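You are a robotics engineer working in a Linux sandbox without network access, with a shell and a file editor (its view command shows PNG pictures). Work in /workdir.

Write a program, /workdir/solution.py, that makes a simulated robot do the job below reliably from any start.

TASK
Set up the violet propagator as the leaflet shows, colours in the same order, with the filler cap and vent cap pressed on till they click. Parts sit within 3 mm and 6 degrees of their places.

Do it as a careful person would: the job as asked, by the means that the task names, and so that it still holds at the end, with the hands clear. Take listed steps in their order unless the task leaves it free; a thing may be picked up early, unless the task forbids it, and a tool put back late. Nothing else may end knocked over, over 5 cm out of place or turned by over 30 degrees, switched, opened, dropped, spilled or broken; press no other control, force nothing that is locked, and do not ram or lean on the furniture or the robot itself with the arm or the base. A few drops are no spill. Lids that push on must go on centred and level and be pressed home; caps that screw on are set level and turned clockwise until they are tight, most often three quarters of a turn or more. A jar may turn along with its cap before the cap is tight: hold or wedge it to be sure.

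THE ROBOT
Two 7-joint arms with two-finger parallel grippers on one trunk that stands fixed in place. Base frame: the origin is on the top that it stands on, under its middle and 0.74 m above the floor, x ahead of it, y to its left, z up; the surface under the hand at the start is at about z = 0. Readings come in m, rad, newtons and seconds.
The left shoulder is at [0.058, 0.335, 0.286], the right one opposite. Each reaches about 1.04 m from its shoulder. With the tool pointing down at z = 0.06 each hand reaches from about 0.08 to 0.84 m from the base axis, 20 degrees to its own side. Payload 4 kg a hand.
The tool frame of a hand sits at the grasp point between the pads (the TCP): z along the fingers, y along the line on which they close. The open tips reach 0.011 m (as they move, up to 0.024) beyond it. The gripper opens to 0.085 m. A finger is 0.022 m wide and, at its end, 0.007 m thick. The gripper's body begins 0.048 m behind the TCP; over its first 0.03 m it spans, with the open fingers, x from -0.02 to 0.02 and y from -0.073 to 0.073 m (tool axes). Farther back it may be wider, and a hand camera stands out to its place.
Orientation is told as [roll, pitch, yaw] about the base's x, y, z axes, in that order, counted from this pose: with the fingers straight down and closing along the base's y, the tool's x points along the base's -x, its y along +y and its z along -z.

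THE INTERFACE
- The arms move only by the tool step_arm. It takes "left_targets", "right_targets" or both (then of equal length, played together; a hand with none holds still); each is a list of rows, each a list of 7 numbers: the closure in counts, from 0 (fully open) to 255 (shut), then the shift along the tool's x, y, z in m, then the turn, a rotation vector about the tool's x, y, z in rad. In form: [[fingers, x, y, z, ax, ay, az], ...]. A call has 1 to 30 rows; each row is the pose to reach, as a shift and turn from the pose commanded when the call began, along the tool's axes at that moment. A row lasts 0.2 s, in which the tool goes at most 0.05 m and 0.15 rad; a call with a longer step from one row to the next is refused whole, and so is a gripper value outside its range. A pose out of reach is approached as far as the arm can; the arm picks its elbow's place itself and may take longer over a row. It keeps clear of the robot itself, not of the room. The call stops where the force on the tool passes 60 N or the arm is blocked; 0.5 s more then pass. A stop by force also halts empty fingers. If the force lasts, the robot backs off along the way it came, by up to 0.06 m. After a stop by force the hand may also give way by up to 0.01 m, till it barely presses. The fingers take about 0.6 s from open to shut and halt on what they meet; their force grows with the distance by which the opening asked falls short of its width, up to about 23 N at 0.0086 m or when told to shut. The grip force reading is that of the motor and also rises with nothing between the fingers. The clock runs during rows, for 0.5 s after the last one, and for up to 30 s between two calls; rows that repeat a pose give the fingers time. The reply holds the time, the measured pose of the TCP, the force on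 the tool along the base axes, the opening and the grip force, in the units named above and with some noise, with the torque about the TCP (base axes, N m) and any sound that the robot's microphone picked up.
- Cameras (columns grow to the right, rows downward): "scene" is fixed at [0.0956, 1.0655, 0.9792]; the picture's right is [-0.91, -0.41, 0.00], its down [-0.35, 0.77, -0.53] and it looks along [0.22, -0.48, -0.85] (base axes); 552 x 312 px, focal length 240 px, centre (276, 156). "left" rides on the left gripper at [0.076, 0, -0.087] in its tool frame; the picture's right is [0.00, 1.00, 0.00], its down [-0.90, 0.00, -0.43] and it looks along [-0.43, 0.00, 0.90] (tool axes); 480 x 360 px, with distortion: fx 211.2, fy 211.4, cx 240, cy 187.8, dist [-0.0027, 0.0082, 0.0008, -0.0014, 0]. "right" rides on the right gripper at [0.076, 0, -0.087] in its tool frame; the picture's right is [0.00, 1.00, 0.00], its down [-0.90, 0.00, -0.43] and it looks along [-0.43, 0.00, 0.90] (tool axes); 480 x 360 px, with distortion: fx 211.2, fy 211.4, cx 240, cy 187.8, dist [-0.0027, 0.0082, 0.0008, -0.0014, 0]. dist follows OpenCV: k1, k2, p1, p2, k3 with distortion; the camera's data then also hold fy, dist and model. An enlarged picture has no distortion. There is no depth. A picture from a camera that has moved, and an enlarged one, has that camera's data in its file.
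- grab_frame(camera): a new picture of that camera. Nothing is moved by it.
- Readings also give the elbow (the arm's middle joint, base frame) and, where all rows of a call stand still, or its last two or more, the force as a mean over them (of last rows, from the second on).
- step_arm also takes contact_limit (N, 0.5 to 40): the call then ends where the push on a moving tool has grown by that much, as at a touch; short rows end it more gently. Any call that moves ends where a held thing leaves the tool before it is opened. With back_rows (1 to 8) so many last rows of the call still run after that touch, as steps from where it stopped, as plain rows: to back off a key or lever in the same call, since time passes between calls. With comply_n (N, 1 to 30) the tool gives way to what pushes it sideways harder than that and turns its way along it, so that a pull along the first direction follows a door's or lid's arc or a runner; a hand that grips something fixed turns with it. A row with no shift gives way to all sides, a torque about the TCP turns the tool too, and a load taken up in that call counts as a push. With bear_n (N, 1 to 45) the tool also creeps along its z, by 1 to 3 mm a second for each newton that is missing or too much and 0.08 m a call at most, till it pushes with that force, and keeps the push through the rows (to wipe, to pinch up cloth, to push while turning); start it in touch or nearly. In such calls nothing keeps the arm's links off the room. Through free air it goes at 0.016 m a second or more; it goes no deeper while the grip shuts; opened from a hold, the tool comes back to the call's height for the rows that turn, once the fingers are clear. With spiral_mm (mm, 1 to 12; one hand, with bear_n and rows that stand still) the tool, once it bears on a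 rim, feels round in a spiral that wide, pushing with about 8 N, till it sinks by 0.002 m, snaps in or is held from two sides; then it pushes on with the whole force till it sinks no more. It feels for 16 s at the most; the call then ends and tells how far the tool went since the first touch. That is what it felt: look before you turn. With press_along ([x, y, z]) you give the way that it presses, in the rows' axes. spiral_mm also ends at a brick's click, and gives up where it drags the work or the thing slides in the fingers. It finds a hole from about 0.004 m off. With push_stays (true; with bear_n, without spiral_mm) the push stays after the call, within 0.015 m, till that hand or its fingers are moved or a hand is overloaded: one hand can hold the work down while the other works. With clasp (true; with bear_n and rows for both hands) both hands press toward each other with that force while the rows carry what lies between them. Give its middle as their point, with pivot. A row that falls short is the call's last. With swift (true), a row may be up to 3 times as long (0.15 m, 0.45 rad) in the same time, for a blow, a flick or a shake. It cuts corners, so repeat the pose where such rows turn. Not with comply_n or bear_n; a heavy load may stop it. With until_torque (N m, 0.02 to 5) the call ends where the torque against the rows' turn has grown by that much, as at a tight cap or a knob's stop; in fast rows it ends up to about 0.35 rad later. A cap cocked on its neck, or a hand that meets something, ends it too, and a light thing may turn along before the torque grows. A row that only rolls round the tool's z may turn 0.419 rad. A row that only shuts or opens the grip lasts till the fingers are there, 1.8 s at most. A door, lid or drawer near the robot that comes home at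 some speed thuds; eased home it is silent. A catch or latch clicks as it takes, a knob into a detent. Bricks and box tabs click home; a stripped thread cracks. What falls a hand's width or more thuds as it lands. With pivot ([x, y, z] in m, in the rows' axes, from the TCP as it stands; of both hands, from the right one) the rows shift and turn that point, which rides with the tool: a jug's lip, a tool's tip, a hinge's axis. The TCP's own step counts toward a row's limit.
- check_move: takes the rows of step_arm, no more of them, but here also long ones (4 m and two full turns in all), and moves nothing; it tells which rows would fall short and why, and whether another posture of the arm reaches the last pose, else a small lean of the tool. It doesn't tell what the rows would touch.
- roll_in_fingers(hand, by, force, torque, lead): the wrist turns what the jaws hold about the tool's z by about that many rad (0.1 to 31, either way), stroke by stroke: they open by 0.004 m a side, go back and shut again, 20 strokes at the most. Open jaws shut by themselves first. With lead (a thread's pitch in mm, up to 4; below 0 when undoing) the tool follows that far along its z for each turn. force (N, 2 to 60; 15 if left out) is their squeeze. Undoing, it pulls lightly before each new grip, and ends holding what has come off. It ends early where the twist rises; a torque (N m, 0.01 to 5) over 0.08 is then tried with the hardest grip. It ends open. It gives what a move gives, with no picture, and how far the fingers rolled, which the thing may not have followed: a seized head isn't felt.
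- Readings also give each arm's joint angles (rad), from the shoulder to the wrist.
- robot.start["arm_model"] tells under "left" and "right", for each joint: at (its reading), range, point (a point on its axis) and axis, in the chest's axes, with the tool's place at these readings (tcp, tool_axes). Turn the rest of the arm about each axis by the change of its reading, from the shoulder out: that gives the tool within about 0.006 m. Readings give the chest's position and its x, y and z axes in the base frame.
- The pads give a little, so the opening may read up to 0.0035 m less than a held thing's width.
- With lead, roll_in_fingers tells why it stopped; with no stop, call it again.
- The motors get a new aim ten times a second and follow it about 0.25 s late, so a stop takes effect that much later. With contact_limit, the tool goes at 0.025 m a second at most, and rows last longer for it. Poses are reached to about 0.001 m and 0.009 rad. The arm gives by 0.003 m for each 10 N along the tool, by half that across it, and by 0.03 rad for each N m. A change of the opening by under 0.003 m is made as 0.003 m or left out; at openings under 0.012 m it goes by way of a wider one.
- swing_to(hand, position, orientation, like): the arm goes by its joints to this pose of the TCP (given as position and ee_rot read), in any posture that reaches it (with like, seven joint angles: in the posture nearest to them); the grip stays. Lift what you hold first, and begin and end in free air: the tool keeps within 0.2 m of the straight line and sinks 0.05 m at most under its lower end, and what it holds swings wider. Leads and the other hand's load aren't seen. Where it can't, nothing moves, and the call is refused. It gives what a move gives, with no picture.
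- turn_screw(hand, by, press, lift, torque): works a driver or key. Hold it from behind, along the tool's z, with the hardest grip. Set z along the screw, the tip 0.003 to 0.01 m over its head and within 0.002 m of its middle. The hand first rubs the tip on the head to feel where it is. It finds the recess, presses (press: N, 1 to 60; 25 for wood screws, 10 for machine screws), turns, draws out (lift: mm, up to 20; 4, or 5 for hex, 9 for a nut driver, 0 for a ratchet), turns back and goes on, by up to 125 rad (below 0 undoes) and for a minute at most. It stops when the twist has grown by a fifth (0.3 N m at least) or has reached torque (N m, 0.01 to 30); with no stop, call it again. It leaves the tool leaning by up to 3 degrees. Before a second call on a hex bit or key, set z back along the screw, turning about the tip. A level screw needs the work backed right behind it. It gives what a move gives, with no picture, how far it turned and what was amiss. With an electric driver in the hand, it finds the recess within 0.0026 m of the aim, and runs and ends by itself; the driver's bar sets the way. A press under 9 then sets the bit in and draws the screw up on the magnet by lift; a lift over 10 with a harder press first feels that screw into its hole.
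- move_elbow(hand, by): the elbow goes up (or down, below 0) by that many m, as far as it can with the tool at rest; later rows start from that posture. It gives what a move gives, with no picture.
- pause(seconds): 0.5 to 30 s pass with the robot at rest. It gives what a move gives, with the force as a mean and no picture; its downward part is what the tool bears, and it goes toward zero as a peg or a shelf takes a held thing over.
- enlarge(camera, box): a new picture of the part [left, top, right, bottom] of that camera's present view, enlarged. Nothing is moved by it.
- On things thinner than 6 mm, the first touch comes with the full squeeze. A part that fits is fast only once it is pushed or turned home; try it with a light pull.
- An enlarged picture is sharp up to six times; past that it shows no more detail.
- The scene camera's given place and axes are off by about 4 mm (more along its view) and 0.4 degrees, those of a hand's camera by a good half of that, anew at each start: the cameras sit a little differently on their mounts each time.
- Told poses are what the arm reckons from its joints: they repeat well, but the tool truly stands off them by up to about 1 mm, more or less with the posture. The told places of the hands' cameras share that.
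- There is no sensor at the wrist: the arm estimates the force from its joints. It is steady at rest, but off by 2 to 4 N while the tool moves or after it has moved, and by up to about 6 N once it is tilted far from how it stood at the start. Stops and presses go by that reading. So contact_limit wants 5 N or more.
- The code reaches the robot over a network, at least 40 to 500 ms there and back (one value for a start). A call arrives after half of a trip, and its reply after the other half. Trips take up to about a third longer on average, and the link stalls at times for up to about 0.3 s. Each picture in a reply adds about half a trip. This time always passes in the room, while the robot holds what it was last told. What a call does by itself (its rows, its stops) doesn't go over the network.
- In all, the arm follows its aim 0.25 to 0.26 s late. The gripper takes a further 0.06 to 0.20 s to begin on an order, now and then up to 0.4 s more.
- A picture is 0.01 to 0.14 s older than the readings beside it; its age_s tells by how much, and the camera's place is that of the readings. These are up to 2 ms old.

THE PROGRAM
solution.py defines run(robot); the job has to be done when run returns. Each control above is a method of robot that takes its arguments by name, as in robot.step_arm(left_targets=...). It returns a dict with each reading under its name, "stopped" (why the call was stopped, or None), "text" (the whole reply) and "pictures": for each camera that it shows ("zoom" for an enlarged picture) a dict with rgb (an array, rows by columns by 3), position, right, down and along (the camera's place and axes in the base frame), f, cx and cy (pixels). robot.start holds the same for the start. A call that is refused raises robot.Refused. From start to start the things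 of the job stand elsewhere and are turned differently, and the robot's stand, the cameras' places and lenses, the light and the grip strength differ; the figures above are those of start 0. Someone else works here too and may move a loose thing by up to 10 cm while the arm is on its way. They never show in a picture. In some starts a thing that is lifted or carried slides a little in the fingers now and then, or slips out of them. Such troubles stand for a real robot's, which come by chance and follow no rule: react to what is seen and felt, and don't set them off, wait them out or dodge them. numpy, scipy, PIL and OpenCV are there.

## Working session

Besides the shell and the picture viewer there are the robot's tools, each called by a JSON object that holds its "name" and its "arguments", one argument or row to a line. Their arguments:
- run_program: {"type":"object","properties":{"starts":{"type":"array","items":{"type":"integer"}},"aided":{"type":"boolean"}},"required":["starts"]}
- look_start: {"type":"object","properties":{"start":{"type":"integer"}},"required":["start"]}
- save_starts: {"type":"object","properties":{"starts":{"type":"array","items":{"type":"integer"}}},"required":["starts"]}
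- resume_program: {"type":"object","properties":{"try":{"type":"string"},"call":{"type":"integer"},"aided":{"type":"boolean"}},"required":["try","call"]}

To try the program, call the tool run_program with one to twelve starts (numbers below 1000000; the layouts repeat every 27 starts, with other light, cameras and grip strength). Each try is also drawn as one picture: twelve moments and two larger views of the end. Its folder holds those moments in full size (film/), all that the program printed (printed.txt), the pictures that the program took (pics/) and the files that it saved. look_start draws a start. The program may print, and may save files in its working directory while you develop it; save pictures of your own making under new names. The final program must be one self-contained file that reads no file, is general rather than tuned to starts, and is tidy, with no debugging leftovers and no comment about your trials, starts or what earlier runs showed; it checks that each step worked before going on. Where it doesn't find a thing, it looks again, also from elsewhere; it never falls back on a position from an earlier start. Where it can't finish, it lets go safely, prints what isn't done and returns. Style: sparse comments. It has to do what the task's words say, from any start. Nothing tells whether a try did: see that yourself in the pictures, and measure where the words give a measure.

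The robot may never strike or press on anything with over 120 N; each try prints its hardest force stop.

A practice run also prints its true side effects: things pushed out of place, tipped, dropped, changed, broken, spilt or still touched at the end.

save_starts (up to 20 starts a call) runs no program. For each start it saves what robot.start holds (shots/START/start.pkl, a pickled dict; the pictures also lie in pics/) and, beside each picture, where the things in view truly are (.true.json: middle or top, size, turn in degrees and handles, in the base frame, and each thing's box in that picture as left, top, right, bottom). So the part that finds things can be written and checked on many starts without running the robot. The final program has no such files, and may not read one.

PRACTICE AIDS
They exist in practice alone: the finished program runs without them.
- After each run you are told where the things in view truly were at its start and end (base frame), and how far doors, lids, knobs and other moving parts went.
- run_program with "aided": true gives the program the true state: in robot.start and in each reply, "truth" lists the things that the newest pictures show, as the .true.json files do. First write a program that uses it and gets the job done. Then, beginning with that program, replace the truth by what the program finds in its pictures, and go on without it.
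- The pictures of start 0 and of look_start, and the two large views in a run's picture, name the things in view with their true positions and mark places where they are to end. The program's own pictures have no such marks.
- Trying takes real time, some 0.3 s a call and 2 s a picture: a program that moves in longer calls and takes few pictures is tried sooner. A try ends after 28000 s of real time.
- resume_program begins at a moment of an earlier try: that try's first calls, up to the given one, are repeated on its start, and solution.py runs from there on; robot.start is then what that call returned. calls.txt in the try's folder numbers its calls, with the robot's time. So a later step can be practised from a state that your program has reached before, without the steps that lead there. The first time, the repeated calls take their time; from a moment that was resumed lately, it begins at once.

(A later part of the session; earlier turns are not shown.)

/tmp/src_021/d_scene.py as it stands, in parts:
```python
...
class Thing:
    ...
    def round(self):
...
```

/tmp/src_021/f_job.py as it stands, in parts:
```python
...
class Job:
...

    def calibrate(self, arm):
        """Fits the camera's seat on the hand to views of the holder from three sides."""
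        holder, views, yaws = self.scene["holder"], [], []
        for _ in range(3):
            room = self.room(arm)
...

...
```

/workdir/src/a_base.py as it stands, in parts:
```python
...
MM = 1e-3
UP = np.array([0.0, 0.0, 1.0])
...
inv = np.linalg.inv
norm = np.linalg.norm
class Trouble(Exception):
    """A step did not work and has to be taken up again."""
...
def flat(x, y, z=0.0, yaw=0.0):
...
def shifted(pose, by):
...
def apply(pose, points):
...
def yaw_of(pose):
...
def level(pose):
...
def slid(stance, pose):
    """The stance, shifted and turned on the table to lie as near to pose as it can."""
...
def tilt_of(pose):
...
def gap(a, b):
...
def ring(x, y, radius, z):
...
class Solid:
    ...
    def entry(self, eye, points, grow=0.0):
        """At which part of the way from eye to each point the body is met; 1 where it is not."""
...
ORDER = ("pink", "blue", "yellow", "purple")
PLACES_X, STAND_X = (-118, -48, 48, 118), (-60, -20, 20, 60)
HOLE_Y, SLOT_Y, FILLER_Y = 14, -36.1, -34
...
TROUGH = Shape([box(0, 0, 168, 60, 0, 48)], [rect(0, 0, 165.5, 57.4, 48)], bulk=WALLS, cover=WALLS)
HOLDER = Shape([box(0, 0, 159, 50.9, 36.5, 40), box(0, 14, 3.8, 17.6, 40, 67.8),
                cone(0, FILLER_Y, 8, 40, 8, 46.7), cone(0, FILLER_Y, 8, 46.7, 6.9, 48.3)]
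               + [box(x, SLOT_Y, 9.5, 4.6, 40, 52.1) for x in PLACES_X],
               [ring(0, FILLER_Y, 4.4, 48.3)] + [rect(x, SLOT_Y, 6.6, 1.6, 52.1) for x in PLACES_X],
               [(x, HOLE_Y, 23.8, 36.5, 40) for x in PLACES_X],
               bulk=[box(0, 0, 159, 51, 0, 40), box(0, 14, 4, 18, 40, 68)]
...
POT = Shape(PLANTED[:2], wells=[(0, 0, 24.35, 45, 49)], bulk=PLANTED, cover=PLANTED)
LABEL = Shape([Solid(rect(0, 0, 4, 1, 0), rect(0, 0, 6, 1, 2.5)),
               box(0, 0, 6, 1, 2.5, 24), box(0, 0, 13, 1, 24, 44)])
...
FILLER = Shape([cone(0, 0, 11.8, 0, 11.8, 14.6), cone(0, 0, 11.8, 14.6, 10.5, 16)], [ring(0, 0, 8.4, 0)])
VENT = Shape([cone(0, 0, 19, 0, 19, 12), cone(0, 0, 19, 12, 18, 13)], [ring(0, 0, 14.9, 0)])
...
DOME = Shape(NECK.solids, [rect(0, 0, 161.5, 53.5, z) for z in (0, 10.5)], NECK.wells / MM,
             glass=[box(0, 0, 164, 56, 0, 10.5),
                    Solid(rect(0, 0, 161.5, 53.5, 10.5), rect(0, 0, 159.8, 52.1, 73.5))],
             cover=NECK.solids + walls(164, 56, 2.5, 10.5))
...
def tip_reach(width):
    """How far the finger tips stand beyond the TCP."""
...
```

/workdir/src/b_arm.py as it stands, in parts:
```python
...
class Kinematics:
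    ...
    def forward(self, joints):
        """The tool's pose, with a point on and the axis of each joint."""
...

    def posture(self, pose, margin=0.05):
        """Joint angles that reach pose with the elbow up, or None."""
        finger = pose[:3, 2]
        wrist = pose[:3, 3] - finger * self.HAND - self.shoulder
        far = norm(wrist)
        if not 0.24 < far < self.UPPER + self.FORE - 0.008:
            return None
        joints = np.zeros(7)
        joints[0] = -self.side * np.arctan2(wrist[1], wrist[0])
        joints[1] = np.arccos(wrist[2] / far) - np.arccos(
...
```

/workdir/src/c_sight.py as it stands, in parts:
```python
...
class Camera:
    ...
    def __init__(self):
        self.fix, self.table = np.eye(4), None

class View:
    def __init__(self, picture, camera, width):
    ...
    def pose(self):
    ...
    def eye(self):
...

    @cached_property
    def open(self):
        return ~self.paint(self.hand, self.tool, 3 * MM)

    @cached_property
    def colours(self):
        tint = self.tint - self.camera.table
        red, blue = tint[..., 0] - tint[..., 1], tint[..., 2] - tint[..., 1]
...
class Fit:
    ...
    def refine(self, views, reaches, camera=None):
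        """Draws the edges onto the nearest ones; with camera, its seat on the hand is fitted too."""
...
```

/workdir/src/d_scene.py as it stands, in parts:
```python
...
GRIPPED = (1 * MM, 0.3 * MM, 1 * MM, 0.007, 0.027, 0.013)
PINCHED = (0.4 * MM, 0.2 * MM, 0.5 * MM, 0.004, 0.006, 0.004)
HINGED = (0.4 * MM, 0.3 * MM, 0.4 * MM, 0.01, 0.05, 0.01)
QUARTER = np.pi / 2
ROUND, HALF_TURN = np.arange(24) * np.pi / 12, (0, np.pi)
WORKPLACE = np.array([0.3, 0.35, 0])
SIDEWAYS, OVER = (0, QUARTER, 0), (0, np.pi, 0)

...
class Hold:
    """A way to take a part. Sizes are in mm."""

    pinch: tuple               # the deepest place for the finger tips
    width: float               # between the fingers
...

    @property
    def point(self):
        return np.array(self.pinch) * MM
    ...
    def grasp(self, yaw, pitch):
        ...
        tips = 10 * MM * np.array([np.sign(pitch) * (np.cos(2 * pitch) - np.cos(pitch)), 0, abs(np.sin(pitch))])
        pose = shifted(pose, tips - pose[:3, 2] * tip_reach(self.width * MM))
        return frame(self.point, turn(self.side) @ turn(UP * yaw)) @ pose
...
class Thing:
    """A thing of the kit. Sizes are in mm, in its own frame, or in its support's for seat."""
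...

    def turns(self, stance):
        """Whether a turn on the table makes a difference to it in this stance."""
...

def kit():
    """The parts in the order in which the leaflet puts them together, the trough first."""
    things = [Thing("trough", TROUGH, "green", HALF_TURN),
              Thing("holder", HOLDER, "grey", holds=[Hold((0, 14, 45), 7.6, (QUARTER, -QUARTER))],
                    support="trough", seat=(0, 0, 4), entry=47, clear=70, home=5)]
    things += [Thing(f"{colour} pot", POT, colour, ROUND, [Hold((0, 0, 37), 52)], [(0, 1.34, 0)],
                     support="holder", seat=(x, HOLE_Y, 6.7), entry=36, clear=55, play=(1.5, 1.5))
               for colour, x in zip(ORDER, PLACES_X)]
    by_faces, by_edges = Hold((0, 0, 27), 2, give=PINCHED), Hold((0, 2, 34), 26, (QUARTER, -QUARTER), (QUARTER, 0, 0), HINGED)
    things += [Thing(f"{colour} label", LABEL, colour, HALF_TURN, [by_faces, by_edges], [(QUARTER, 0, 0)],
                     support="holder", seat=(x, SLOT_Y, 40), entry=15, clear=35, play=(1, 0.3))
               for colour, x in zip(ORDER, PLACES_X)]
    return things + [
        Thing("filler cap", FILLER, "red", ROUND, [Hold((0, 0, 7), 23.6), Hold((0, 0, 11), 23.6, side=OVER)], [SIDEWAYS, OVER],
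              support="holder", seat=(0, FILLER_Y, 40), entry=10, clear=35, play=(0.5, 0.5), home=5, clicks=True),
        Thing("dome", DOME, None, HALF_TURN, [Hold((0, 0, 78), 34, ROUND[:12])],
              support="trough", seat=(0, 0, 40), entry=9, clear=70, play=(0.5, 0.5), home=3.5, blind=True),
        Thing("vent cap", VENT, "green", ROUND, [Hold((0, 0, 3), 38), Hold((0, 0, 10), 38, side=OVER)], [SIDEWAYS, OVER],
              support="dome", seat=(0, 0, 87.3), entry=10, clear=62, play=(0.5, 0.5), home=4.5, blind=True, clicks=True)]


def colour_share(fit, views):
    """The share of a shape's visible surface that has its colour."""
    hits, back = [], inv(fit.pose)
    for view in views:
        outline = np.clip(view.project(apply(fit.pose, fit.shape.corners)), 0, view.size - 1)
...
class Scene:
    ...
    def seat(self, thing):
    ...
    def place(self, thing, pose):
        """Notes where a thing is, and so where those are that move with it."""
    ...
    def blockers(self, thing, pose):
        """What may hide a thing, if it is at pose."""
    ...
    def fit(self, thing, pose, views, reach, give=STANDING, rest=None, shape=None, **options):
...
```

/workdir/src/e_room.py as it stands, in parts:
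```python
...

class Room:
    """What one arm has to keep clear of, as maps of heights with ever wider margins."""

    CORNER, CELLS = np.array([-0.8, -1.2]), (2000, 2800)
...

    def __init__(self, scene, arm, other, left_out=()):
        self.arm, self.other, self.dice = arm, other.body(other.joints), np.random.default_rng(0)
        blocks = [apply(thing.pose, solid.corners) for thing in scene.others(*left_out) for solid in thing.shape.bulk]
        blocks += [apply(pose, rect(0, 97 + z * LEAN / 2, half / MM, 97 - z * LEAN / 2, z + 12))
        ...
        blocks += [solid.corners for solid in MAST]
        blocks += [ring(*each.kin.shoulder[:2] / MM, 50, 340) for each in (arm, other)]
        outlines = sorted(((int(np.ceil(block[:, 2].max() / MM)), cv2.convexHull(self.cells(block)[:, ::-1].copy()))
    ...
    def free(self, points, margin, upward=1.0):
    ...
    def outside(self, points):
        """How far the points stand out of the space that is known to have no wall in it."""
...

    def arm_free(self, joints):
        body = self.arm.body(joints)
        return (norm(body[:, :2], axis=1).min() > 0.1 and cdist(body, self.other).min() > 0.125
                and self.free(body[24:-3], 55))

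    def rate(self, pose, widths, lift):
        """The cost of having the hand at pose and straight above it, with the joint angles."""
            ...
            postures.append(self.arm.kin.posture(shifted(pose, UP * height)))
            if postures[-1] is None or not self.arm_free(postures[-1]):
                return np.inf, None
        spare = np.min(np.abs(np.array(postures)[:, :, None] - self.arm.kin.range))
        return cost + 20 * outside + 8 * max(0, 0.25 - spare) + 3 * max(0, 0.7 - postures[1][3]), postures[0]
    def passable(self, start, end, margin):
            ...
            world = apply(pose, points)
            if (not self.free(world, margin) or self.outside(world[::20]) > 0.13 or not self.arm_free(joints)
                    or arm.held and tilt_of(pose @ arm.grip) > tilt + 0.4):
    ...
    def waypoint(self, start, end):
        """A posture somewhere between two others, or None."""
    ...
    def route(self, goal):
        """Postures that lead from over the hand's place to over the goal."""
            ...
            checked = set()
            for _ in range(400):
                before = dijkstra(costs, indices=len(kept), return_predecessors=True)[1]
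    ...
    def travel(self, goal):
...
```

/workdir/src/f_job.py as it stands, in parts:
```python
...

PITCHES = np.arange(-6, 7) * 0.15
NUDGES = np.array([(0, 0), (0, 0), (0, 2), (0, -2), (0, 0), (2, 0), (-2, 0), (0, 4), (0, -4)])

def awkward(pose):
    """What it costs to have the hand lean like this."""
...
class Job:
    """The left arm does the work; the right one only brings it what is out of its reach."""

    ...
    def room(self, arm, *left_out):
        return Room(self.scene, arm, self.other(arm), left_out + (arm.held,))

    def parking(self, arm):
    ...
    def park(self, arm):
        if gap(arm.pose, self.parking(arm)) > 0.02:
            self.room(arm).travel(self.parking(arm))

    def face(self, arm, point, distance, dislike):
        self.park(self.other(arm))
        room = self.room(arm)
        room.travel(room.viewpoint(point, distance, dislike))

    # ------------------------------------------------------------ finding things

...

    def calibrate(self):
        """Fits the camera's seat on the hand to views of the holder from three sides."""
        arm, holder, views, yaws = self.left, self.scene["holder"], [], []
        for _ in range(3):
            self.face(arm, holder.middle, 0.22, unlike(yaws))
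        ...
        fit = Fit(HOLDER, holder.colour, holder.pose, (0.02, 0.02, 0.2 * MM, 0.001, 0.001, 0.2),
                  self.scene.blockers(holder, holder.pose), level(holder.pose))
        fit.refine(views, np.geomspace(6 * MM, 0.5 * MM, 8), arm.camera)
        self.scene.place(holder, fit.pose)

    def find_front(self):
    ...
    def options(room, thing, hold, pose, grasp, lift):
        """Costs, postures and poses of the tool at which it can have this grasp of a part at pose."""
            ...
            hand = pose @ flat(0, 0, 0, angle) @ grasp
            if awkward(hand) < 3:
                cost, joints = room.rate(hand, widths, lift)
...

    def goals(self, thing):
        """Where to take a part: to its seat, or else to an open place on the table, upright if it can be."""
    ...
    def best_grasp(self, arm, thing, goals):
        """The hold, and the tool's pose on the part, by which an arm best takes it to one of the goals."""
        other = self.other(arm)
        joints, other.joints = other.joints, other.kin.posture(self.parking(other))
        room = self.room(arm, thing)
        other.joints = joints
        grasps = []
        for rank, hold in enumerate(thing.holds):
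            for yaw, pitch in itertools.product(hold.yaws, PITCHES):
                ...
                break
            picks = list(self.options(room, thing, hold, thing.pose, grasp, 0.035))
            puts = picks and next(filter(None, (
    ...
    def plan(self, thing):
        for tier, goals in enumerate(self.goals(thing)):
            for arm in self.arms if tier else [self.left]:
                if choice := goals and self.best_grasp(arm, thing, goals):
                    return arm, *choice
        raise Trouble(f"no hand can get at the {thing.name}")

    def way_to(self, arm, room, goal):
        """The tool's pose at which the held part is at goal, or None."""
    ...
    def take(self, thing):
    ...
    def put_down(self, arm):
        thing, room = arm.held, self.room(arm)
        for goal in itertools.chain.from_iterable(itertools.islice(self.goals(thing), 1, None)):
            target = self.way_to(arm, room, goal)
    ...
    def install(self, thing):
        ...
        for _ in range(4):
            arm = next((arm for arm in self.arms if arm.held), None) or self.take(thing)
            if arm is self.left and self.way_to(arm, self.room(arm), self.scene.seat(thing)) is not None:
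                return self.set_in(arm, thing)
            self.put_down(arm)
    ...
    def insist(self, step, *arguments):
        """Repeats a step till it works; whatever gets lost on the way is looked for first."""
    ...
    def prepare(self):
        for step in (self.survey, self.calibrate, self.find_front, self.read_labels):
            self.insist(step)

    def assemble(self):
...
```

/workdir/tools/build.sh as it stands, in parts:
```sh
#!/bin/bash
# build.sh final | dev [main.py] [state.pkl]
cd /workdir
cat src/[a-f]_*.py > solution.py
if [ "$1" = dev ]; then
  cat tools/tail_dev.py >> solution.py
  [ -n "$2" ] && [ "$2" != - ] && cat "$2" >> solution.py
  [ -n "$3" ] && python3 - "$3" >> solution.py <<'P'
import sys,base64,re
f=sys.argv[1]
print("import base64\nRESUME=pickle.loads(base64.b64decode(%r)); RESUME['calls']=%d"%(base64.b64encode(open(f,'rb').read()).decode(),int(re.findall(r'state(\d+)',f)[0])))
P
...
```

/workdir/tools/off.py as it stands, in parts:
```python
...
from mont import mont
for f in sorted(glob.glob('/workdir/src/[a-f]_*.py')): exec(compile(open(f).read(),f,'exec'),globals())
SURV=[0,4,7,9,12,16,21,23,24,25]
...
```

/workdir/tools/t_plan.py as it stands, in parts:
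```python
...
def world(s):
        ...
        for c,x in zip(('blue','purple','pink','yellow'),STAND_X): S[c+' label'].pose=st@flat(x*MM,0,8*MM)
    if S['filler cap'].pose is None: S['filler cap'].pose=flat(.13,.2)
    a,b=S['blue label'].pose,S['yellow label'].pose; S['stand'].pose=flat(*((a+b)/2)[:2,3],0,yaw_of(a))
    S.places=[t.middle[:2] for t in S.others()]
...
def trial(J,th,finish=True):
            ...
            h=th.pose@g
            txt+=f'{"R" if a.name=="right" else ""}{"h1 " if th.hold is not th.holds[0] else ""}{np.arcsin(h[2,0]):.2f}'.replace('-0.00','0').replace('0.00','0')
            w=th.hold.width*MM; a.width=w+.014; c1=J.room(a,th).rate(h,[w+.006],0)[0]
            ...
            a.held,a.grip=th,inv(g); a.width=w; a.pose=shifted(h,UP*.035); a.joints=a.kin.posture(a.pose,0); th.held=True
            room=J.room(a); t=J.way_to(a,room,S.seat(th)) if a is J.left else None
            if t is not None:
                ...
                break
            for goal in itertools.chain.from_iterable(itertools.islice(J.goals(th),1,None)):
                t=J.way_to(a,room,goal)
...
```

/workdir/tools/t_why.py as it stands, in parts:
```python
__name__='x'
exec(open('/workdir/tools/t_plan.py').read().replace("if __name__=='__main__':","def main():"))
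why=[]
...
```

```bash
cd /workdir; python3 - <<'E'
import re
def sub(f,a,b,n=1):
    s=open(f).read(); assert s.count(a)>=1,(f,a); assert n!=1 or s.count(a)==1,(f,a,s.count(a)); open(f,'w').write(s.replace(a,b))
sub('src/e_room.py','''        self.arm, self.other, self.dice = arm, other.body(other.joints), np.random.default_rng(0)
''','''        self.arm, self.other = arm, other_body
''')
sub('src/e_room.py','def __init__(self, scene, arm, other, left_out=()):','def __init__(self, scene, arm, other_body, left_out=()):')
sub('src/e_room.py','''ring(*each.kin.shoulder[:2] / MM, 50, 340) for each in (arm, other)]''','''ring(*foot[:2] / MM, 50, 340) for foot in (arm.kin.shoulder, other_body[0])]''')
sub('src/e_room.py','self.dice','DICE',0)
sub('src/e_room.py','''

class Room:''','''

DICE = np.random.default_rng(0)


class Room:''')
sub('src/e_room.py','''        body = self.arm.body(joints)
        return (norm(body[:, :2], axis=1).min() > 0.1 and cdist(body, self.other).min() > 0.125
                and self.free(body[24:-3], 55))''','''        """Whether the links keep before the mast, and clear of the other arm and of the table's things."""
        body = self.arm.body(joints)
        return (np.hypot(np.maximum(body[:-3, 0], 0), body[:-3, 1]).min() > 0.1
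                and cdist(body, self.other).min() > 0.125 and self.free(body[24:-3], 55))''')
sub('src/f_job.py','''    """The left arm does the work; the right one only brings it what is out of its reach."""''','''    """The left arm does the work; the right one helps with what is out of its reach."""''')
sub('src/f_job.py','''        return Room(self.scene, arm, self.other(arm), left_out + (arm.held,))
''','''        """The arm's room while the other one is parked."""
        other = self.other(arm)
        return Room(self.scene, arm, other.body(other.kin.posture(self.parking(other))), left_out + (arm.held,))
''')
sub('src/f_job.py','''            self.room(arm).travel(self.parking(arm))
''','''            other = self.other(arm)
            Room(self.scene, arm, other.body(other.joints), [arm.held]).travel(self.parking(arm))
''')
sub('src/f_job.py','''        other = self.other(arm)
        joints, other.joints = other.joints, other.kin.posture(self.parking(other))
        room = self.room(arm, thing)
        other.joints = joints
        grasps = []
''','''        room, grasps = self.room(arm, thing), []
''')
sub('src/f_job.py','thing.pose, grasp, 0.035))','thing.pose, grasp, 0.06))')
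sub('src/f_job.py','''        for tier, goals in enumerate(self.goals(thing)):
            for arm in self.arms if tier else [self.left]:
                if choice := goals and self.best_grasp(arm, thing, goals):
                    return arm, *choice
''','''        for goals in filter(None, self.goals(thing)):
            for arm in self.arms:
                if choice := self.best_grasp(arm, thing, goals):
                    with suppress(Trouble):
                        self.room(arm, thing).route(shifted(thing.pose @ choice[1], UP * 0.06))
                        return arm, *choice
''')
sub('src/f_job.py','if arm is self.left and self.way_to(','if self.way_to(')
sub('src/f_job.py','''    def calibrate(self):
        """Fits the camera's seat on the hand to views of the holder from three sides."""
        arm, holder, views, yaws = self.left, self.scene["holder"], [], []
''','''    def calibrate(self, arm):
        """Fits the camera's seat on the hand to views of the holder from three sides."""
        holder, views, yaws = self.scene["holder"], [], []
''')
sub('src/f_job.py','''self.scene.blockers(holder, holder.pose), level(holder.pose))
        fit.refine(views, np.geomspace(6 * MM, 0.5 * MM, 8), arm.camera)
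        self.scene.place(holder, fit.pose)
''','''self.scene.blockers(holder, holder.pose), slid(holder.stance, holder.pose))
        fit.refine(views, np.geomspace(6 * MM, 0.5 * MM, 8), arm.camera)
        self.scene.place(holder, fit.pose)
        arm.camera.fitted = True
''')
sub('src/c_sight.py','self.fix, self.table = np.eye(4), None','self.fix, self.fitted, self.table = np.eye(4), False, None')
sub('src/f_job.py','''            self.park(self.other(arm))
            room, width''','''            self.park(self.other(arm))
            if not arm.camera.fitted:
                with suppress(Trouble):
                    self.calibrate(arm)
            room, width''')
sub('src/f_job.py','''        for step in (self.survey, self.calibrate, self.find_front, self.read_labels):
            self.insist(step)
''','''        self.insist(self.survey)
        self.insist(self.calibrate, self.left)
        self.insist(self.find_front)
        self.insist(self.read_labels)
''')
sub('tools/t_plan.py','t=J.way_to(a,room,S.seat(th)) if a is J.left else None','t=J.way_to(a,room,S.seat(th))')
E
OMP_NUM_THREADS=1 python3 tools/t_plan.py 12 & OMP_NUM_THREADS=1 python3 tools/t_plan.py 0 2 4 5; wait
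```

```text
0 dod:0 vec:0(0.0,1.2) 11s
2 fic:-0.45(1.5,1.0) dod:0 9s
4 bll:0(1.3,0.4) pul:0(1.1,0.6) dod:0.30 9s
12 pip:R0.30!the right arm finds no free way yel:R-0.60(1.4,0.4) dod:0 34s
5 blp:-0.45(2.0,0.4) pil:0.45(1.2,0.4) bll:0.45(1.5,0.4) pul:-0.45(1.5,0.4) dod:0.45 9s
```

```bash
cd /workdir; python3 - <<'E'
def sub(f,a,b,n=1):
    s=open(f).read(); assert s.count(a)>=1,(f,a); assert n!=1 or s.count(a)==1,(f,a,s.count(a)); open(f,'w').write(s.replace(a,b))
sub('src/f_job.py','''            arm = next((arm for arm in self.arms if arm.held), None) or self.take(thing)
''','''            arm = next((arm for arm in self.arms if arm.held), None) or self.take(thing)
            self.park(self.other(arm))
''')
E
cat > /tmp/t.py <<'E'
import sys; sys.argv=sys.argv[:1]; __name__='x'
exec(open('/workdir/tools/t_plan.py').read())
J=world(12); S=J.scene
S['holder'].pose=S.seat(S['holder'])
th=S['pink pot']; a,th.hold,g=J.plan(th); h=th.pose@g
print(a.name,np.degrees(yaw_of(h)))
def show(room,p):
    out=[]
    for up in (0,.03,.06,.1,.16,.24):
        q=a.kin.posture(shifted(p,UP*up),.02)
        if q is None: out.append('noIK'); continue
        b=a.body(q)
        out.append('%d%d%d m%.3f o%.3f out%.2f'%(*[room.passable(q,q,m) for m in (15,8,4)],np.hypot(np.maximum(b[:-3,0],0),b[:-3,1]).min(),cdist(b,room.other).min(),room.outside(b)))
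    print(out,np.round(a.kin.posture(p,0),2))
a.width=.066; show(J.room(a),shifted(h,UP*th.overhead)); print(jump(a,J.room(a),shifted(h,UP*th.overhead)))
a.held,a.grip=th,inv(g); a.width=.052; a.pose=shifted(h,UP*.035); a.joints=a.kin.posture(a.pose,0); th.held=True
room=J.room(a); t=J.way_to(a,room,S.seat(th)); show(room,a.pose); show(room,shifted(t,UP*.055)); print(np.degrees(yaw_of(t)))
for k in range(4):
    try: print(room.route(shifted(t,UP*.055)))
    except Trouble as e: print(e)
E
python3 /tmp/t.py
```

```text
right -160.0
['001 m0.112 o0.426 out0.00', '001 m0.112 o0.425 out0.00', '011 m0.112 o0.419 out0.00', '011 m0.112 o0.411 out0.00', '011 m0.112 o0.399 out0.00', '011 m0.112 o0.384 out0.00'] [ 2.31  0.37  0.    2.37  0.52  0.59 -2.42]
(0, 3)
['011 m0.112 o0.425 out0.00', '011 m0.112 o0.425 out0.00', '011 m0.112 o0.419 out0.00', '011 m0.112 o0.411 out0.00', '011 m0.112 o0.399 out0.00', '011 m0.112 o0.384 out0.00'] [ 2.31  0.36  0.    2.37  0.51  0.59 -2.42]
['111 m0.216 o0.321 out0.00', '111 m0.216 o0.320 out0.00', '111 m0.216 o0.321 out0.00', '111 m0.216 o0.321 out0.00', '111 m0.217 o0.321 out0.00', 'noIK'] [ 1.07  0.91  0.    1.05  0.27  1.34 -2.18]
121.0
the right arm finds no free way
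the right arm finds no free way
the right arm finds no free way
the right arm finds no free way
```

```bash
cd /workdir; cat >> /tmp/t.py <<'E'
end=a.kin.posture(shifted(t,UP*.055))
W=[room.waypoint(a.joints,end) for _ in range(250)]; W=[w for w in W if w is not None]; K=[w for w in W if room.passable(w,w,4)]
print(len(W),len(K))
top=a.kin.posture(shifted(a.pose,UP*.24),.02)
for w in K:
    s,e=room.passable(top,w,4),room.passable(w,end,4)
    p=a.kin.forward(w)[0]
    if s or w[0]>1.6: print(int(s),int(e),np.round(w,2),np.round(p[:3,3],2),round(np.degrees(yaw_of(p))))
E
python3 /tmp/t.py | tail -n +11 | head -40
```

```text
213 71
1 0 [ 2.4  -0.2   0.    2.38  0.31  1.1  -2.12] [ 0.01 -0.17  0.22] -155
0 0 [ 2.08 -0.17  0.    2.13  0.31  1.25 -1.87] [ 0.04 -0.11  0.29] -162
0 0 [ 1.63 -0.23  0.    1.83  0.29  1.45 -1.26] [ 0.13 -0.08  0.39] -157
0 0 [ 1.76 -0.22  0.    2.23  0.32  1.18 -1.81] [ 0.11 -0.13  0.27] -175
0 0 [ 1.79 -0.25  0.    1.87  0.29  1.59 -1.79] [ 0.1  -0.13  0.38] -180
0 0 [ 1.63 -0.08  0.    2.34  0.39  0.89 -1.73] [ 0.14 -0.11  0.21] -171
1 0 [ 2.18 -0.23  0.    1.82  0.3   1.61 -1.75] [ 0.02 -0.11  0.39] -155
1 0 [ 2.12 -0.31  0.    1.83  0.29  1.7  -1.81] [ 0.05 -0.15  0.41] -164
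0 0 [ 1.61 -0.31  0.    2.05  0.28  1.28 -1.19] [ 0.13 -0.1   0.34] -152
1 0 [ 1.9  -0.3   0.    1.89  0.27  1.69 -2.03] [ 0.09 -0.17  0.39] 172
1 0 [ 1.98 -0.36  0.    2.23  0.31  1.29 -1.67] [ 0.08 -0.15  0.29] -157
1 0 [ 2.21 -0.26  0.    1.79  0.27  1.74 -2.  ] [ 0.03 -0.15  0.41] -170
1 0 [ 1.83 -0.13  0.    2.32  0.21  1.19 -2.53] [ 0.08 -0.19  0.23] 145
0 0 [ 1.69 -0.43  0.    2.13  0.29  1.35 -1.28] [ 0.12 -0.15  0.33] -154
1 0 [ 2.09 -0.34  0.    1.94  0.29  1.61 -1.81] [ 0.06 -0.15  0.38] -164
1 0 [ 2.45 -0.1   0.    2.09  0.27  1.3  -2.16] [-0.05 -0.14  0.28] -158
```

```bash
cd /workdir; sed -i 's/            for _ in range(400):/            for _ in range(3000):/' src/e_room.py; python3 - <<'E'
s=open('/tmp/t.py').read()
s=s[:s.index('for k in range(4)')]+'''
for k in range(6):
    t0=time.time()
    try: print(len(room.route(shifted(t,UP*.055))[1]),time.time()-t0)
    except Trouble as e: print(e,time.time()-t0)
'''
open('/tmp/t.py','w').write(s)
E
python3 /tmp/t.py | tail -n 6
```

```text
4 1.7633049488067627
5 1.9865150451660156
4 2.005479097366333
4 1.9427220821380615
5 1.8116800785064697
4 1.8153858184814453
```

```bash
cd /workdir; cat > /tmp/t.py <<'E'
import sys; A=sys.argv[1:]; sys.argv=sys.argv[:1]; __name__='x'
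exec(open('/workdir/tools/t_plan.py').read())
rng=np.random.default_rng(1)
for s in map(int,A):
    J=world(s); S=J.scene; t0=time.time()
    for th in S.things.values():
        if not th.support: continue
        out=[]
        if th.name in('blue pot','blue label','filler cap','vent cap'):
            for st in th.stances[1:]:
                for k in range(3):
                    home=S['pink pot'].pose if th.shape is LABEL else None
                    spot=S.places[[t.name for t in S.things.values()].index('yellow pot' if th.shape is not POT else th.name)]
                    th.pose=flat(*spot,0,rng.uniform(-3.14,3.14))@st; th.stance=st
                    out.append(trial(J,th).split(':',1)[1])
                    for a in J.arms: a.pose=J.parking(a); a.joints=a.kin.posture(a.pose)
                print(s,th.name,'t%.0f'%np.degrees(tilt_of(st)),*out,sep=' | ',flush=True); out=[]
        th.pose=S.seat(th)
    print('%.0fs'%(time.time()-t0))
E
OMP_NUM_THREADS=1 python3 /tmp/t.py 0 5 > /tmp/p1.txt 2>&1 & OMP_NUM_THREADS=1 python3 /tmp/t.py 3 9 > /tmp/p2.txt 2>&1; wait; cat /tmp/p1.txt /tmp/p2.txt
```

```text
0 | blue pot | t77 | !no hand can get at the blue pot | 0.89 | 0.89
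0 | blue label | t90 | h1 0.60(3.0,0.0) | h1 -0.30>put[0.23 0.68] t90>h1 0>put[0.23 0.68] t90>h1 0>put[0.23 0.68] t90>h1 0>put[0.23 0.68] t90>!hops | Rh1 0.90(0.0,5.4)
0 | filler cap | t90 | h1 0.97>put[0.23 0.66] t90>h1 0.97>put[0.23 0.66] t90>h1 0.97>put[0.23 0.66] t90>h1 0.97>put[0.23 0.66] t90>!hops | R0.97>put[0.34 0.37] t0>-0.15 | !no hand can get at the filler cap
0 | filler cap | t180 | h1 -0.60>put[0.23 0.66] t90>h1 0.97>put[0.23 0.66] t90>h1 0.97>put[0.23 0.66] t90>h1 0.97>put[0.23 0.66] t90>!hops | h1 -0.60>put[0.23 0.66] t90>h1 0.97>put[0.23 0.66] t90>h1 0.97>put[0.23 0.66] t90>h1 0.97>put[0.23 0.66] t90>!hops | h1 -0.60>put[0.23 0.66] t90>h1 0.97>put[0.23 0.66] t90>h1 0.97>put[0.23 0.66] t90>h1 0.97>put[0.23 0.66] t90>!hops
0 | vent cap | t90 | -0.67(0.1,1.2) | h1 -0.67>put[0.22 0.66] t90>0.97 | -0.67(0.0,1.2)
0 | vent cap | t180 | h1 -0.60>put[0.22 0.66] t90>0.97 | h1 -0.60>put[0.22 0.66] t90>0.97 | h1 -0.60>put[0.22 0.66] t90>0.97
38s
5 | blue pot | t77 | -0.89(1.2,0.4) | -0.89 | !no hand can get at the blue pot
5 | blue label | t90 | h1 -0.60>put[0.17 0.72] t90>h1 0>put[0.17 0.72] t90>h1 0>put[0.17 0.72] t90>h1 0>put[0.17 0.72] t90>!hops | h1 -0.60>put[0.17 0.72] t90>h1 0>put[0.17 0.72] t90>h1 0>put[0.17 0.72] t90>h1 0>put[0.17 0.72] t90>!hops | h1 -0.75
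5 | filler cap | t90 | !no hand can get at the filler cap | !no hand can get at the filler cap | !no hand can get at the filler cap
5 | filler cap | t180 | h1 -0.60>put[0.16 0.7 ] t90>h1 0.97>put[0.16 0.7 ] t90>h1 0.97>put[0.16 0.7 ] t90>h1 0.97>put[0.16 0.7 ] t90>!hops | h1 -0.60>put[0.16 0.7 ] t90>h1 0.97>put[0.16 0.7 ] t90>h1 0.97>put[0.16 0.7 ] t90>h1 0.97>put[0.16 0.7 ] t90>!hops | h1 -0.60>put[0.16 0.7 ] t90>h1 0.97>put[0.16 0.7 ] t90>h1 0.97>put[0.16 0.7 ] t90>h1 0.97>put[0.16 0.7 ] t90>!hops
5 | vent cap | t90 | -0.67(0.0,2.0) | !no hand can get at the vent cap | !no hand can get at the vent cap
5 | vent cap | t180 | h1 -0.75>put[0.16 0.7 ] t90>h1 0.67>put[0.16 0.7 ] t90>h1 0.67>put[0.16 0.7 ] t90>h1 0.67>put[0.16 0.7 ] t90>!hops | h1 -0.75>put[0.16 0.7 ] t90>h1 0.67>put[0.16 0.7 ] t90>h1 0.67>put[0.16 0.7 ] t90>h1 0.67>put[0.16 0.7 ] t90>!hops | h1 -0.75>put[0.16 0.7 ] t90>h1 0.67>put[0.16 0.7 ] t90>h1 0.67>put[0.16 0.7 ] t90>h1 0.67>put[0.16 0.7 ] t90>!hops
38s
3 | blue pot | t77 | -0.59 | -0.89 | !no hand can get at the blue pot
3 | blue label | t90 | h1 0.60>put[0.24 0.64] t0>0 | Rh1 -0.60>put[0.38 0.3 ] t0>0 | h1 -0.60(0.0,1.2)
3 | filler cap | t90 | !no hand can get at the filler cap | R0.97>put[0.38 0.28] t0>0 | !no hand can get at the filler cap
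3 | filler cap | t180 | h1 -0.60>put[0.24 0.65] t90>R0.97>put[0.38 0.28] t0>0 | h1 -0.60>put[0.24 0.65] t90>R0.97>put[0.38 0.28] t0>0 | h1 -0.60>put[0.24 0.65] t90>R0.97>put[0.38 0.28] t0>0
3 | vent cap | t90 | -0.67 | 0.78(1.1,1.0) | !no hand can get at the vent cap
3 | vent cap | t180 | h1 -0.75>put[0.31 0.6 ] t90>h1 0.67>put[0.31 0.6 ] t90>h1 0.67>put[0.31 0.6 ] t90>h1 0.67>put[0.31 0.6 ] t90>!hops | h1 -0.75>put[0.31 0.6 ] t90>h1 0.67>put[0.31 0.6 ] t90>h1 0.67>put[0.31 0.6 ] t90>h1 0.67>put[0.31 0.6 ] t90>!hops | h1 -0.75>put[0.31 0.6 ] t90>h1 0.67>put[0.31 0.6 ] t90>h1 0.67>put[0.31 0.6 ] t90>h1 0.67>put[0.31 0.6 ] t90>!hops
36s
9 | blue pot | t77 | R0.42>put[0.21 0.37] t0>-0.45 | R0.74>put[0.21 0.37] t0>-0.45 | -0.74
9 | blue label | t90 | Rh1 -0.75>put[0.47 0.34] t0>0 | h1 0.90 | h1 0>put[0.19 0.7 ] t90>h1 0>put[0.19 0.7 ] t90>h1 0>put[0.19 0.7 ] t90>h1 0>put[0.19 0.7 ] t90>!hops
9 | filler cap | t90 | !no hand can get at the filler cap | h1 0.97>put[0.19 0.68] t90>h1 0.97>put[0.19 0.68] t90>h1 0.97>put[0.19 0.68] t90>h1 0.97>put[0.19 0.68] t90>!hops | !no hand can get at the filler cap
9 | filler cap | t180 | h1 -0.60>put[0.19 0.68] t90>h1 0.97>put[0.19 0.68] t90>h1 0.97>put[0.19 0.68] t90>h1 0.97>put[0.19 0.68] t90>!hops | h1 -0.60>put[0.19 0.68] t90>h1 0.97>put[0.19 0.68] t90>h1 0.97>put[0.19 0.68] t90>h1 0.97>put[0.19 0.68] t90>!hops | h1 -0.60>put[0.19 0.68] t90>h1 0.97>put[0.19 0.68] t90>h1 0.97>put[0.19 0.68] t90>h1 0.97>put[0.19 0.68] t90>!hops
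9 | vent cap | t90 | -0.67(1.3,1.0) | 0.67 | h1 0.67>put[0.18 0.68] t90>h1 -0.67>put[0.18 0.68] t90>h1 -0.67>put[0.18 0.68] t90>h1 -0.67>put[0.18 0.68] t90>!hops
9 | vent cap | t180 | h1 0.90>put[0.18 0.68] t90>h1 -0.67>put[0.18 0.68] t90>h1 -0.67>put[0.18 0.68] t90>h1 -0.67>put[0.18 0.68] t90>!hops | h1 0.90>put[0.18 0.68] t90>h1 -0.67>put[0.18 0.68] t90>h1 -0.67>put[0.18 0.68] t90>h1 -0.67>put[0.18 0.68] t90>!hops | h1 0.90>put[0.18 0.68] t90>h1 -0.67>put[0.18 0.68] t90>h1 -0.67>put[0.18 0.68] t90>h1 -0.67>put[0.18 0.68] t90>!hops
53s
```

```bash
cd /workdir; cat > tools/sub.py <<'E'
def sub(f,a,b,n=1):
    s=open(f).read(); assert s.count(a)>=1,(f,a); assert n!=1 or s.count(a)==1,(f,a,s.count(a)); open(f,'w').write(s.replace(a,b))
def between(f,a,z,b):
    """replaces from the start of a up to (not including) z"""
    s=open(f).read(); i=s.index(a); j=s.index(z,i); open(f,'w').write(s[:i]+b+s[j:])
A,B,C,D,E,J=['/workdir/src/'+x+'.py' for x in 'a_base b_arm c_sight d_scene e_room f_job'.split()]
E
python3 - <<'E'
exec(open('/workdir/tools/sub.py').read())
between(D,'    pinch: tuple ','    @property\n    def point','''    pinch: tuple               # the place for the finger tips
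    width: float               # between the fingers
    yaws: tuple = (0,)         # turns of the hand
    side: tuple = (0, 0, 0)    # the turn from the part's top to the side that the hand comes from
    deep: float = 0.0          # how far the tips go past the pinch
    give: tuple = GRIPPED

''')
sub(D,'''        pose = shifted(pose, tips - pose[:3, 2] * tip_reach(self.width * MM))''','''        pose = shifted(pose, tips - pose[:3, 2] * tip_reach(self.width * MM) - UP * self.deep * MM)''')
between(D,'def kit():','def colour_share','''def kit():
    """The parts in the order in which the leaflet puts them together, the trough first."""
    pot = [Hold((0, 0, 37), 52), Hold((0, 0, 41), 52, HALF_TURN, SIDEWAYS, 8)]
    label = [Hold((0, 0, 27), 2, give=PINCHED), Hold((0, 0, 34), 26, ACROSS, FACE_UP, 2, HINGED)]
    filler = [Hold((0, 0, 7), 23.6), Hold((0, 0, 8), 23.6, HALF_TURN, SIDEWAYS, 6), Hold((0, 0, 11), 23.6, side=OVER)]
    vent = [Hold((0, 0, 3), 38), Hold((0, 0, 6), 38, HALF_TURN, SIDEWAYS, 8), Hold((0, 0, 10), 38, side=OVER)]
    return [
        Thing("trough", TROUGH, "green", HALF_TURN),
        Thing("holder", HOLDER, "grey", holds=[Hold((0, 14, 45), 7.6, ACROSS)],
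              support="trough", seat=(0, 0, 4), entry=47, clear=70, home=5),
        *(Thing(f"{colour} pot", POT, colour, ROUND, pot, [(0, 1.34, 0)],
                support="holder", seat=(x, HOLE_Y, 6.7), entry=36, clear=55, play=(1.5, 1.5))
          for colour, x in zip(ORDER, PLACES_X)),
        *(Thing(f"{colour} label", LABEL, colour, HALF_TURN, label, [FACE_UP],
                support="holder", seat=(x, SLOT_Y, 40), entry=15, clear=35, play=(1, 0.3))
          for colour, x in zip(ORDER, PLACES_X)),
        Thing("filler cap", FILLER, "red", ROUND, filler, [SIDEWAYS, OVER],
              support="holder", seat=(0, FILLER_Y, 40), entry=10, clear=35, play=(0.5, 0.5), home=5, clicks=True),
        Thing("dome", DOME, None, HALF_TURN, [Hold((0, 0, 78), 34, ROUND[:12])],
              support="trough", seat=(0, 0, 40), entry=9, clear=70, play=(0.5, 0.5), home=3.5, blind=True),
        Thing("vent cap", VENT, "green", ROUND, vent, [SIDEWAYS, OVER],
              support="dome", seat=(0, 0, 87.3), entry=10, clear=62, play=(0.5, 0.5), home=4.5, blind=True, clicks=True)]


''')
sub(D,'''ROUND, HALF_TURN = np.arange(24) * np.pi / 12, (0, np.pi)
''','''ROUND, HALF_TURN, ACROSS = np.arange(24) * np.pi / 12, (0, np.pi), (QUARTER, -QUARTER)
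PITCHES = np.arange(-7, 8) * 0.15
''')
sub(D,'SIDEWAYS, OVER = (0, QUARTER, 0), (0, np.pi, 0)','SIDEWAYS, OVER, FACE_UP = (0, QUARTER, 0), (0, np.pi, 0), (QUARTER, 0, 0)')
sub(D,'''    def turns(self, stance):''','''    @cached_property
    def grasps(self):
        """All poses of the tool on it, each with its hold and with how little it is liked."""
        return [(hold, hold.grasp(yaw, pitch), 3 * bool(rank) + 2 * np.cos(yaw) ** 2 * (self.shape is DOME))
                for rank, hold in enumerate(self.holds) for yaw in hold.yaws for pitch in PITCHES]

    def turns(self, stance):''')
sub(J,'PITCHES = np.arange(-6, 7) * 0.15\n','')
between(J,'    def goals(self, thing):','    def way_to(','''    def open_places(self, thing):
        """A few poses on the free table for each way in which the part can rest there."""
        room, places = self.room(self.left, thing), np.array(self.scene.places)
        spots = sorted(((a + b) / 2 for a, b in itertools.combinations_with_replacement(places, 2)),
                       key=lambda spot: abs(norm(spot - self.left.kin.shoulder[:2]) - 0.38))
        for stance in thing.stances[thing.shape is LABEL:]:
            for yaw in ROUND[::3] if thing.turns(stance) else (0,):
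                poses = []
                for margin, spot in itertools.product((55, 25), spots):
                    pose = flat(*spot, 0, yaw) @ stance
                    if (len(poses) < 4 and all(gap(pose, other) > 0.12 for other in poses)
                            and room.free(apply(pose, thing.shape.skin[::20]) * (1, 1, 0) + UP * MM, margin, 0)):
                        poses.append(pose)
                yield from poses

    def stopovers(self, thing):
        """Places on the table, each with what it costs to get the part on from there to its seat."""
        poses = [self.scene.seat(thing), *self.open_places(thing)]
        rooms = [self.room(arm, thing) for arm in self.arms]
        costs = np.array([[dislike / 2 + min((cost for cost, *_ in self.options(room, thing, hold, pose, grasp, 0.06)),
                                             default=np.inf)
                           for room in rooms for hold, grasp, dislike in thing.grasps] for pose in poses])
        onward = dijkstra((costs[:, None] + costs).min(2) + 3, indices=0)
        return [(onward[k], poses[k]) for k in np.argsort(onward)[1:]]

    def best_grasp(self, arm, thing, goals):
        """The cost, the hold and the tool's pose on the part by which an arm best takes it to one of the goals."""
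        room, best = self.room(arm, thing), (np.inf, None, None)
        bounds = [goals[0][0] + dislike + sum(min(awkward(pose @ flat(0, 0, 0, angle) @ grasp) for angle in thing.alike)
                                              for pose in [thing.pose] + [goals[0][1]] * (len(goals) == 1))
                  for _, grasp, dislike in thing.grasps]
        for k in np.argsort(bounds):
            if bounds[k] >= best[0]:
                break
            hold, grasp, dislike = thing.grasps[k]
            picks = list(self.options(room, thing, hold, thing.pose, grasp, 0.06))
            puts = [(cost + onward, joints) for onward, goal in goals if picks and bounds[k] + onward - goals[0][0] < best[0]
                    for cost, joints, _ in self.options(room, thing, hold, goal, grasp, thing.clear * MM)]
            for (pick_cost, start, pick), (put_cost, end) in itertools.product(picks, puts):
                cost = dislike + pick_cost + put_cost + 0.15 * abs(end[6] - start[6]) + 0.08 * abs(start[6] - arm.joints[6])
                if cost < best[0]:
                    best = cost, hold, inv(thing.pose) @ pick
        return best

    def plan(self, thing):
        """The arm, the hold and the tool's pose on the part: straight to its seat, or else by a stopover."""
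        for straight in (True, False):
            goals = [(0, self.scene.seat(thing))] if straight else self.stopovers(thing)
            choices = [(*self.best_grasp(arm, thing, goals), arm) for arm in self.arms if goals]
            for cost, hold, grasp, arm in sorted(choices, key=lambda entry: entry[0] + 4 * (entry[3] is self.right)):
                with suppress(Trouble):
                    if cost < np.inf and self.room(arm, thing).route(shifted(thing.pose @ grasp, UP * 0.06)):
                        return arm, hold, grasp
        raise Trouble(f"no hand can get at the {thing.name}")

''')
sub(J,'for goal in itertools.chain.from_iterable(itertools.islice(self.goals(thing), 1, None)):','for _, goal in self.stopovers(thing):')
sub('/workdir/tools/t_plan.py','for goal in itertools.chain.from_iterable(itertools.islice(J.goals(th),1,None)):','for _,goal in J.stopovers(th):')
sub('/workdir/tools/t_plan.py','''{"h1 " if th.hold is not th.holds[0] else ""}''','''{"h%d "%[x is th.hold for x in th.holds].index(True) if th.hold is not th.holds[0] else ""}''')
E
sed -i 's/for k in range(3):/for k in range(2):/' /tmp/t.py; cp /tmp/t.py tools/t_lying.py
OMP_NUM_THREADS=1 timeout 560 python3 /tmp/t.py 0 > /tmp/p1.txt 2>&1 & OMP_NUM_THREADS=1 timeout 560 python3 /tmp/t.py 5 > /tmp/p2.txt 2>&1; wait; cat /tmp/p1.txt /tmp/p2.txt
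```

```text
0 | blue pot | t77 | 0.29>put[0.48 0.79] t77>1.04 | 0.89
0 | blue label | t90 | h1 -0.30>put[0.2  0.66] t90>h1 0.90 | h1 0.60(3.0,0.0)
0 | filler cap | t90 | h1 0.30>put[0.34 0.71] t90>0.97 | h1 0.15>put[0.34 0.71] t90>0.97
0 | filler cap | t180 | h2 -0.60>put[0.3  0.24] t90>0.97(1.5,1.0) | h2 -0.60>put[0.3  0.24] t90>0.97(1.5,1.0)
0 | vent cap | t90 | -0.67(0.4,1.2) | h1 -0.15>put[0.36 0.65] t90>0.97
5 | blue pot | t77 | -0.89 | h1 0.66>put[0.23 0.65] t77>0.89
5 | blue label | t90 | !no hand can get at the blue label | h1 -0.75
5 | filler cap | t90 | h1 0.58>put[0.19 0.89] t90>0.97 | h1 0.58>put[0.19 0.89] t90>0.97
5 | filler cap | t180 | h2 -0.60>put[0.2  0.88] t90>0.97 | h2 -0.60>put[0.2  0.88] t90>0.97
5 | vent cap | t90 | -0.67(0.4,2.0) | h1 -0.45>put[0.17 0.7 ] t90>0.97(0.0,2.0)
5 | vent cap | t180 | h2 -0.75>put[0.19 0.88] t90>0.67(0.1,2.0) | h2 -0.75>put[0.19 0.88] t90>0.67(0.1,2.0)
529s
```

```bash
cd /workdir; python3 - <<'E'
exec(open('/workdir/tools/sub.py').read())
sub(A,'''    def posture(self, pose, margin=0.05):
        """Joint angles that reach pose with the elbow up, or None."""
        finger = pose[:3, 2]
        wrist = pose[:3, 3] - finger * self.HAND - self.shoulder
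        far = norm(wrist)
        if not 0.24 < far < self.UPPER + self.FORE - 0.008:
            return None
        joints = np.zeros(7)
''','''    def wrist(self, pose):
        return pose[:3, 3] - pose[:3, 2] * self.HAND - self.shoulder

    def spans(self, pose):
        return 0.24 < norm(self.wrist(pose)) < self.UPPER + self.FORE - 0.008

    def posture(self, pose, margin=0.05):
        """Joint angles that reach pose with the elbow up, or None."""
        if not self.spans(pose):
            return None
        finger, wrist, joints = pose[:3, 2], self.wrist(pose), np.zeros(7)
        far = norm(wrist)
''')
sub(J,'''            if awkward(hand) < 3:''','''            if awkward(hand) < 3 and room.arm.kin.spans(hand):''')
E
OMP_NUM_THREADS=1 python3 tools/t_plan.py 12 1 & OMP_NUM_THREADS=1 python3 tools/t_plan.py 0 2 4 5; wait; tools/build.sh dev
```

```text
0 dod:0 vec:0(0.0,1.2) 17s
2 fic:-0.45(1.5,1.0) dod:0 15s
4 bll:0(1.3,0.4) pul:0(1.1,0.6) dod:0.30 16s
12 pip:R0.30(1.4,0.0) pup:0.90!the left arm finds no free way yel:R-0.60(1.4,0.4) dod:0 50s
1 dod:0 vec:0(2.3,1.0) 14s
5 blp:-0.45(2.0,0.4) pil:0.45(1.2,0.4) bll:0.45(1.5,0.4) pul:-0.45(1.5,0.4) dod:0.45 17s
1959 solution.pyTraceback (most recent call last):
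  File "<stdin>", line 2, in <module>
  File "<string>", line 2, in sub
AssertionError: ('/workdir/src/a_base.py', '    def posture(self, pose, margin=0.05):\n        """Joint angles that reach pose with the elbow up, or None."""\n        finger = pose[:3, 2]\n        wrist = pose[:3, 3] - finger * self.HAND - self.shoulder\n        far = norm(wrist)\n        if not 0.24 < far < self.UPPER + self.FORE - 0.008:\n            return None\n        joints = np.zeros(7)\n')
```

```bash
cd /workdir; python3 - <<'E'
exec(open('/workdir/tools/sub.py').read())
sub(B,'''    def posture(self, pose, margin=0.05):
        """Joint angles that reach pose with the elbow up, or None."""
        finger = pose[:3, 2]
        wrist = pose[:3, 3] - finger * self.HAND - self.shoulder
        far = norm(wrist)
        if not 0.24 < far < self.UPPER + self.FORE - 0.008:
            return None
        joints = np.zeros(7)
''','''    def wrist(self, pose):
        return pose[:3, 3] - pose[:3, 2] * self.HAND - self.shoulder

    def spans(self, pose):
        return 0.24 < norm(self.wrist(pose)) < self.UPPER + self.FORE - 0.008

    def posture(self, pose, margin=0.05):
        """Joint angles that reach pose with the elbow up, or None."""
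        if not self.spans(pose):
            return None
        finger, wrist, joints = pose[:3, 2], self.wrist(pose), np.zeros(7)
        far = norm(wrist)
''')
sub(J,'''            if awkward(hand) < 3:''','''            if awkward(hand) < 3 and room.arm.kin.spans(hand):''')
E
cat > /tmp/t.py <<'E'
import sys; sys.argv=sys.argv[:1]; __name__='x'
exec(open('/workdir/tools/t_plan.py').read())
J=world(12); S=J.scene
for n in ('holder','pink pot','blue pot','yellow pot'): S[n].pose=S.seat(S[n])
th=S['purple pot']
for a in J.arms:
    c,hold,g=J.best_grasp(a,th,[(0,S.seat(th))]); h=th.pose@g; print(a.name,c,np.degrees(yaw_of(h)),np.arcsin(h[2,0]))
a,th.hold,g=J.plan(th); h=th.pose@g
def show(room,p):
    out=[]
    for up in (0,.03,.06,.1,.16,.24):
        q=a.kin.posture(shifted(p,UP*up),.02)
        if q is None: out.append('noIK'); continue
        b=a.body(q)
        out.append('%d%d%d m%.3f o%.3f out%.2f'%(*[room.passable(q,q,m) for m in (15,8,4)],np.hypot(np.maximum(b[:-3,0],0),b[:-3,1]).min(),cdist(b,room.other).min(),room.outside(b)))
    print(out,np.round(a.kin.posture(p,0),2))
a.width=.066; show(J.room(a),shifted(h,UP*th.overhead)); print(jump(a,J.room(a),shifted(h,UP*th.overhead)))
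a.held,a.grip=th,inv(g); a.width=.052; a.pose=shifted(h,UP*.035); a.joints=a.kin.posture(a.pose,0); th.held=True
room=J.room(a); t=J.way_to(a,room,S.seat(th)); show(room,a.pose); show(room,shifted(t,UP*.055)); print(np.degrees(yaw_of(t)))
E
python3 /tmp/t.py
```

```text
left 3.9287431018515147 56.99999999999997 0.8999999999999999
right 3.5904726517437364 -63.00000000000003 -0.44999999999999996
['011 m0.115 o0.127 out0.00', '111 m0.114 o0.126 out0.00', '111 m0.113 o0.126 out0.00', '111 m0.113 o0.127 out0.00', '111 m0.112 o0.127 out0.00', '000 m0.113 o0.123 out0.00'] [ 1.41  0.76  0.    2.13  0.91 -0.73 -0.24]Traceback (most recent call last):
  File "/tmp/t.py", line 17, in <module>
    a.width=.066; show(J.room(a),shifted(h,UP*th.overhead)); print(jump(a,J.room(a),shifted(h,UP*th.overhead)))
                                                                   ~~~~^^^^^^^^^^^^^^^^^^^^^^^^^^^^^^^^^^^^^^^
  File "<string>", line 22, in jump
  File "/workdir/src/e_room.py", line 127, in route
    raise Trouble(f"the {arm.name} arm finds no free way")
x.Trouble: the left arm finds no free way
```

```bash
cd /workdir; python3 - <<'E'
exec(open('/workdir/tools/sub.py').read())
between(E,'    def arm_free(self, joints):','    def rate(','''    def leeway(self, joints):
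        """What the links have to spare before the mast and from the other arm; below 0 if they meet anything."""
        body = self.arm.body(joints)
        if not self.free(body[24:-3], 55):
            return -1.0
        return min(np.hypot(np.maximum(body[:-3, 0], 0), body[:-3, 1]).min() - 0.1, cdist(body, self.other).min() - 0.125)

''')
sub(E,'''            if postures[-1] is None or not self.arm_free(postures[-1]):
                return np.inf, None
''','''            leeway = -1 if postures[-1] is None else self.leeway(postures[-1])
            if leeway < 0:
                return np.inf, None
            cost += 40 * max(0, 0.03 - leeway)
''')
sub(E,'or not self.arm_free(joints)','or self.leeway(joints) < 0')
sub(J,'entry[0] + 4 * (entry[3] is self.right)','entry[0] + 2.5 * (entry[3] is self.right)')
E
OMP_NUM_THREADS=1 python3 tools/t_plan.py 12 1 & OMP_NUM_THREADS=1 python3 tools/t_plan.py 0 2 4 5; wait; tools/build.sh dev
```

```text
0 dod:0 vec:0(0.0,1.2) 12s
2 fic:-0.45(1.5,1.0) dod:0 12s
12 pip:R0.45(1.6,0.0) pup:R-0.45(1.6,0.4) pil:-0.15(2.0,0.4) yel:R-0.60(1.4,0.4) dod:0 28s
4 bll:0(1.3,0.4) pul:0(1.1,0.6) dod:0.30 10s
1 dod:0 vec:0(2.3,1.0) 11s
5 blp:-0.45(2.0,0.4) pil:0.45(1.2,0.4) bll:0.45(1.5,0.4) pul:-0.45(1.5,0.4) dod:0.45 10s
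1966 solution.py
```

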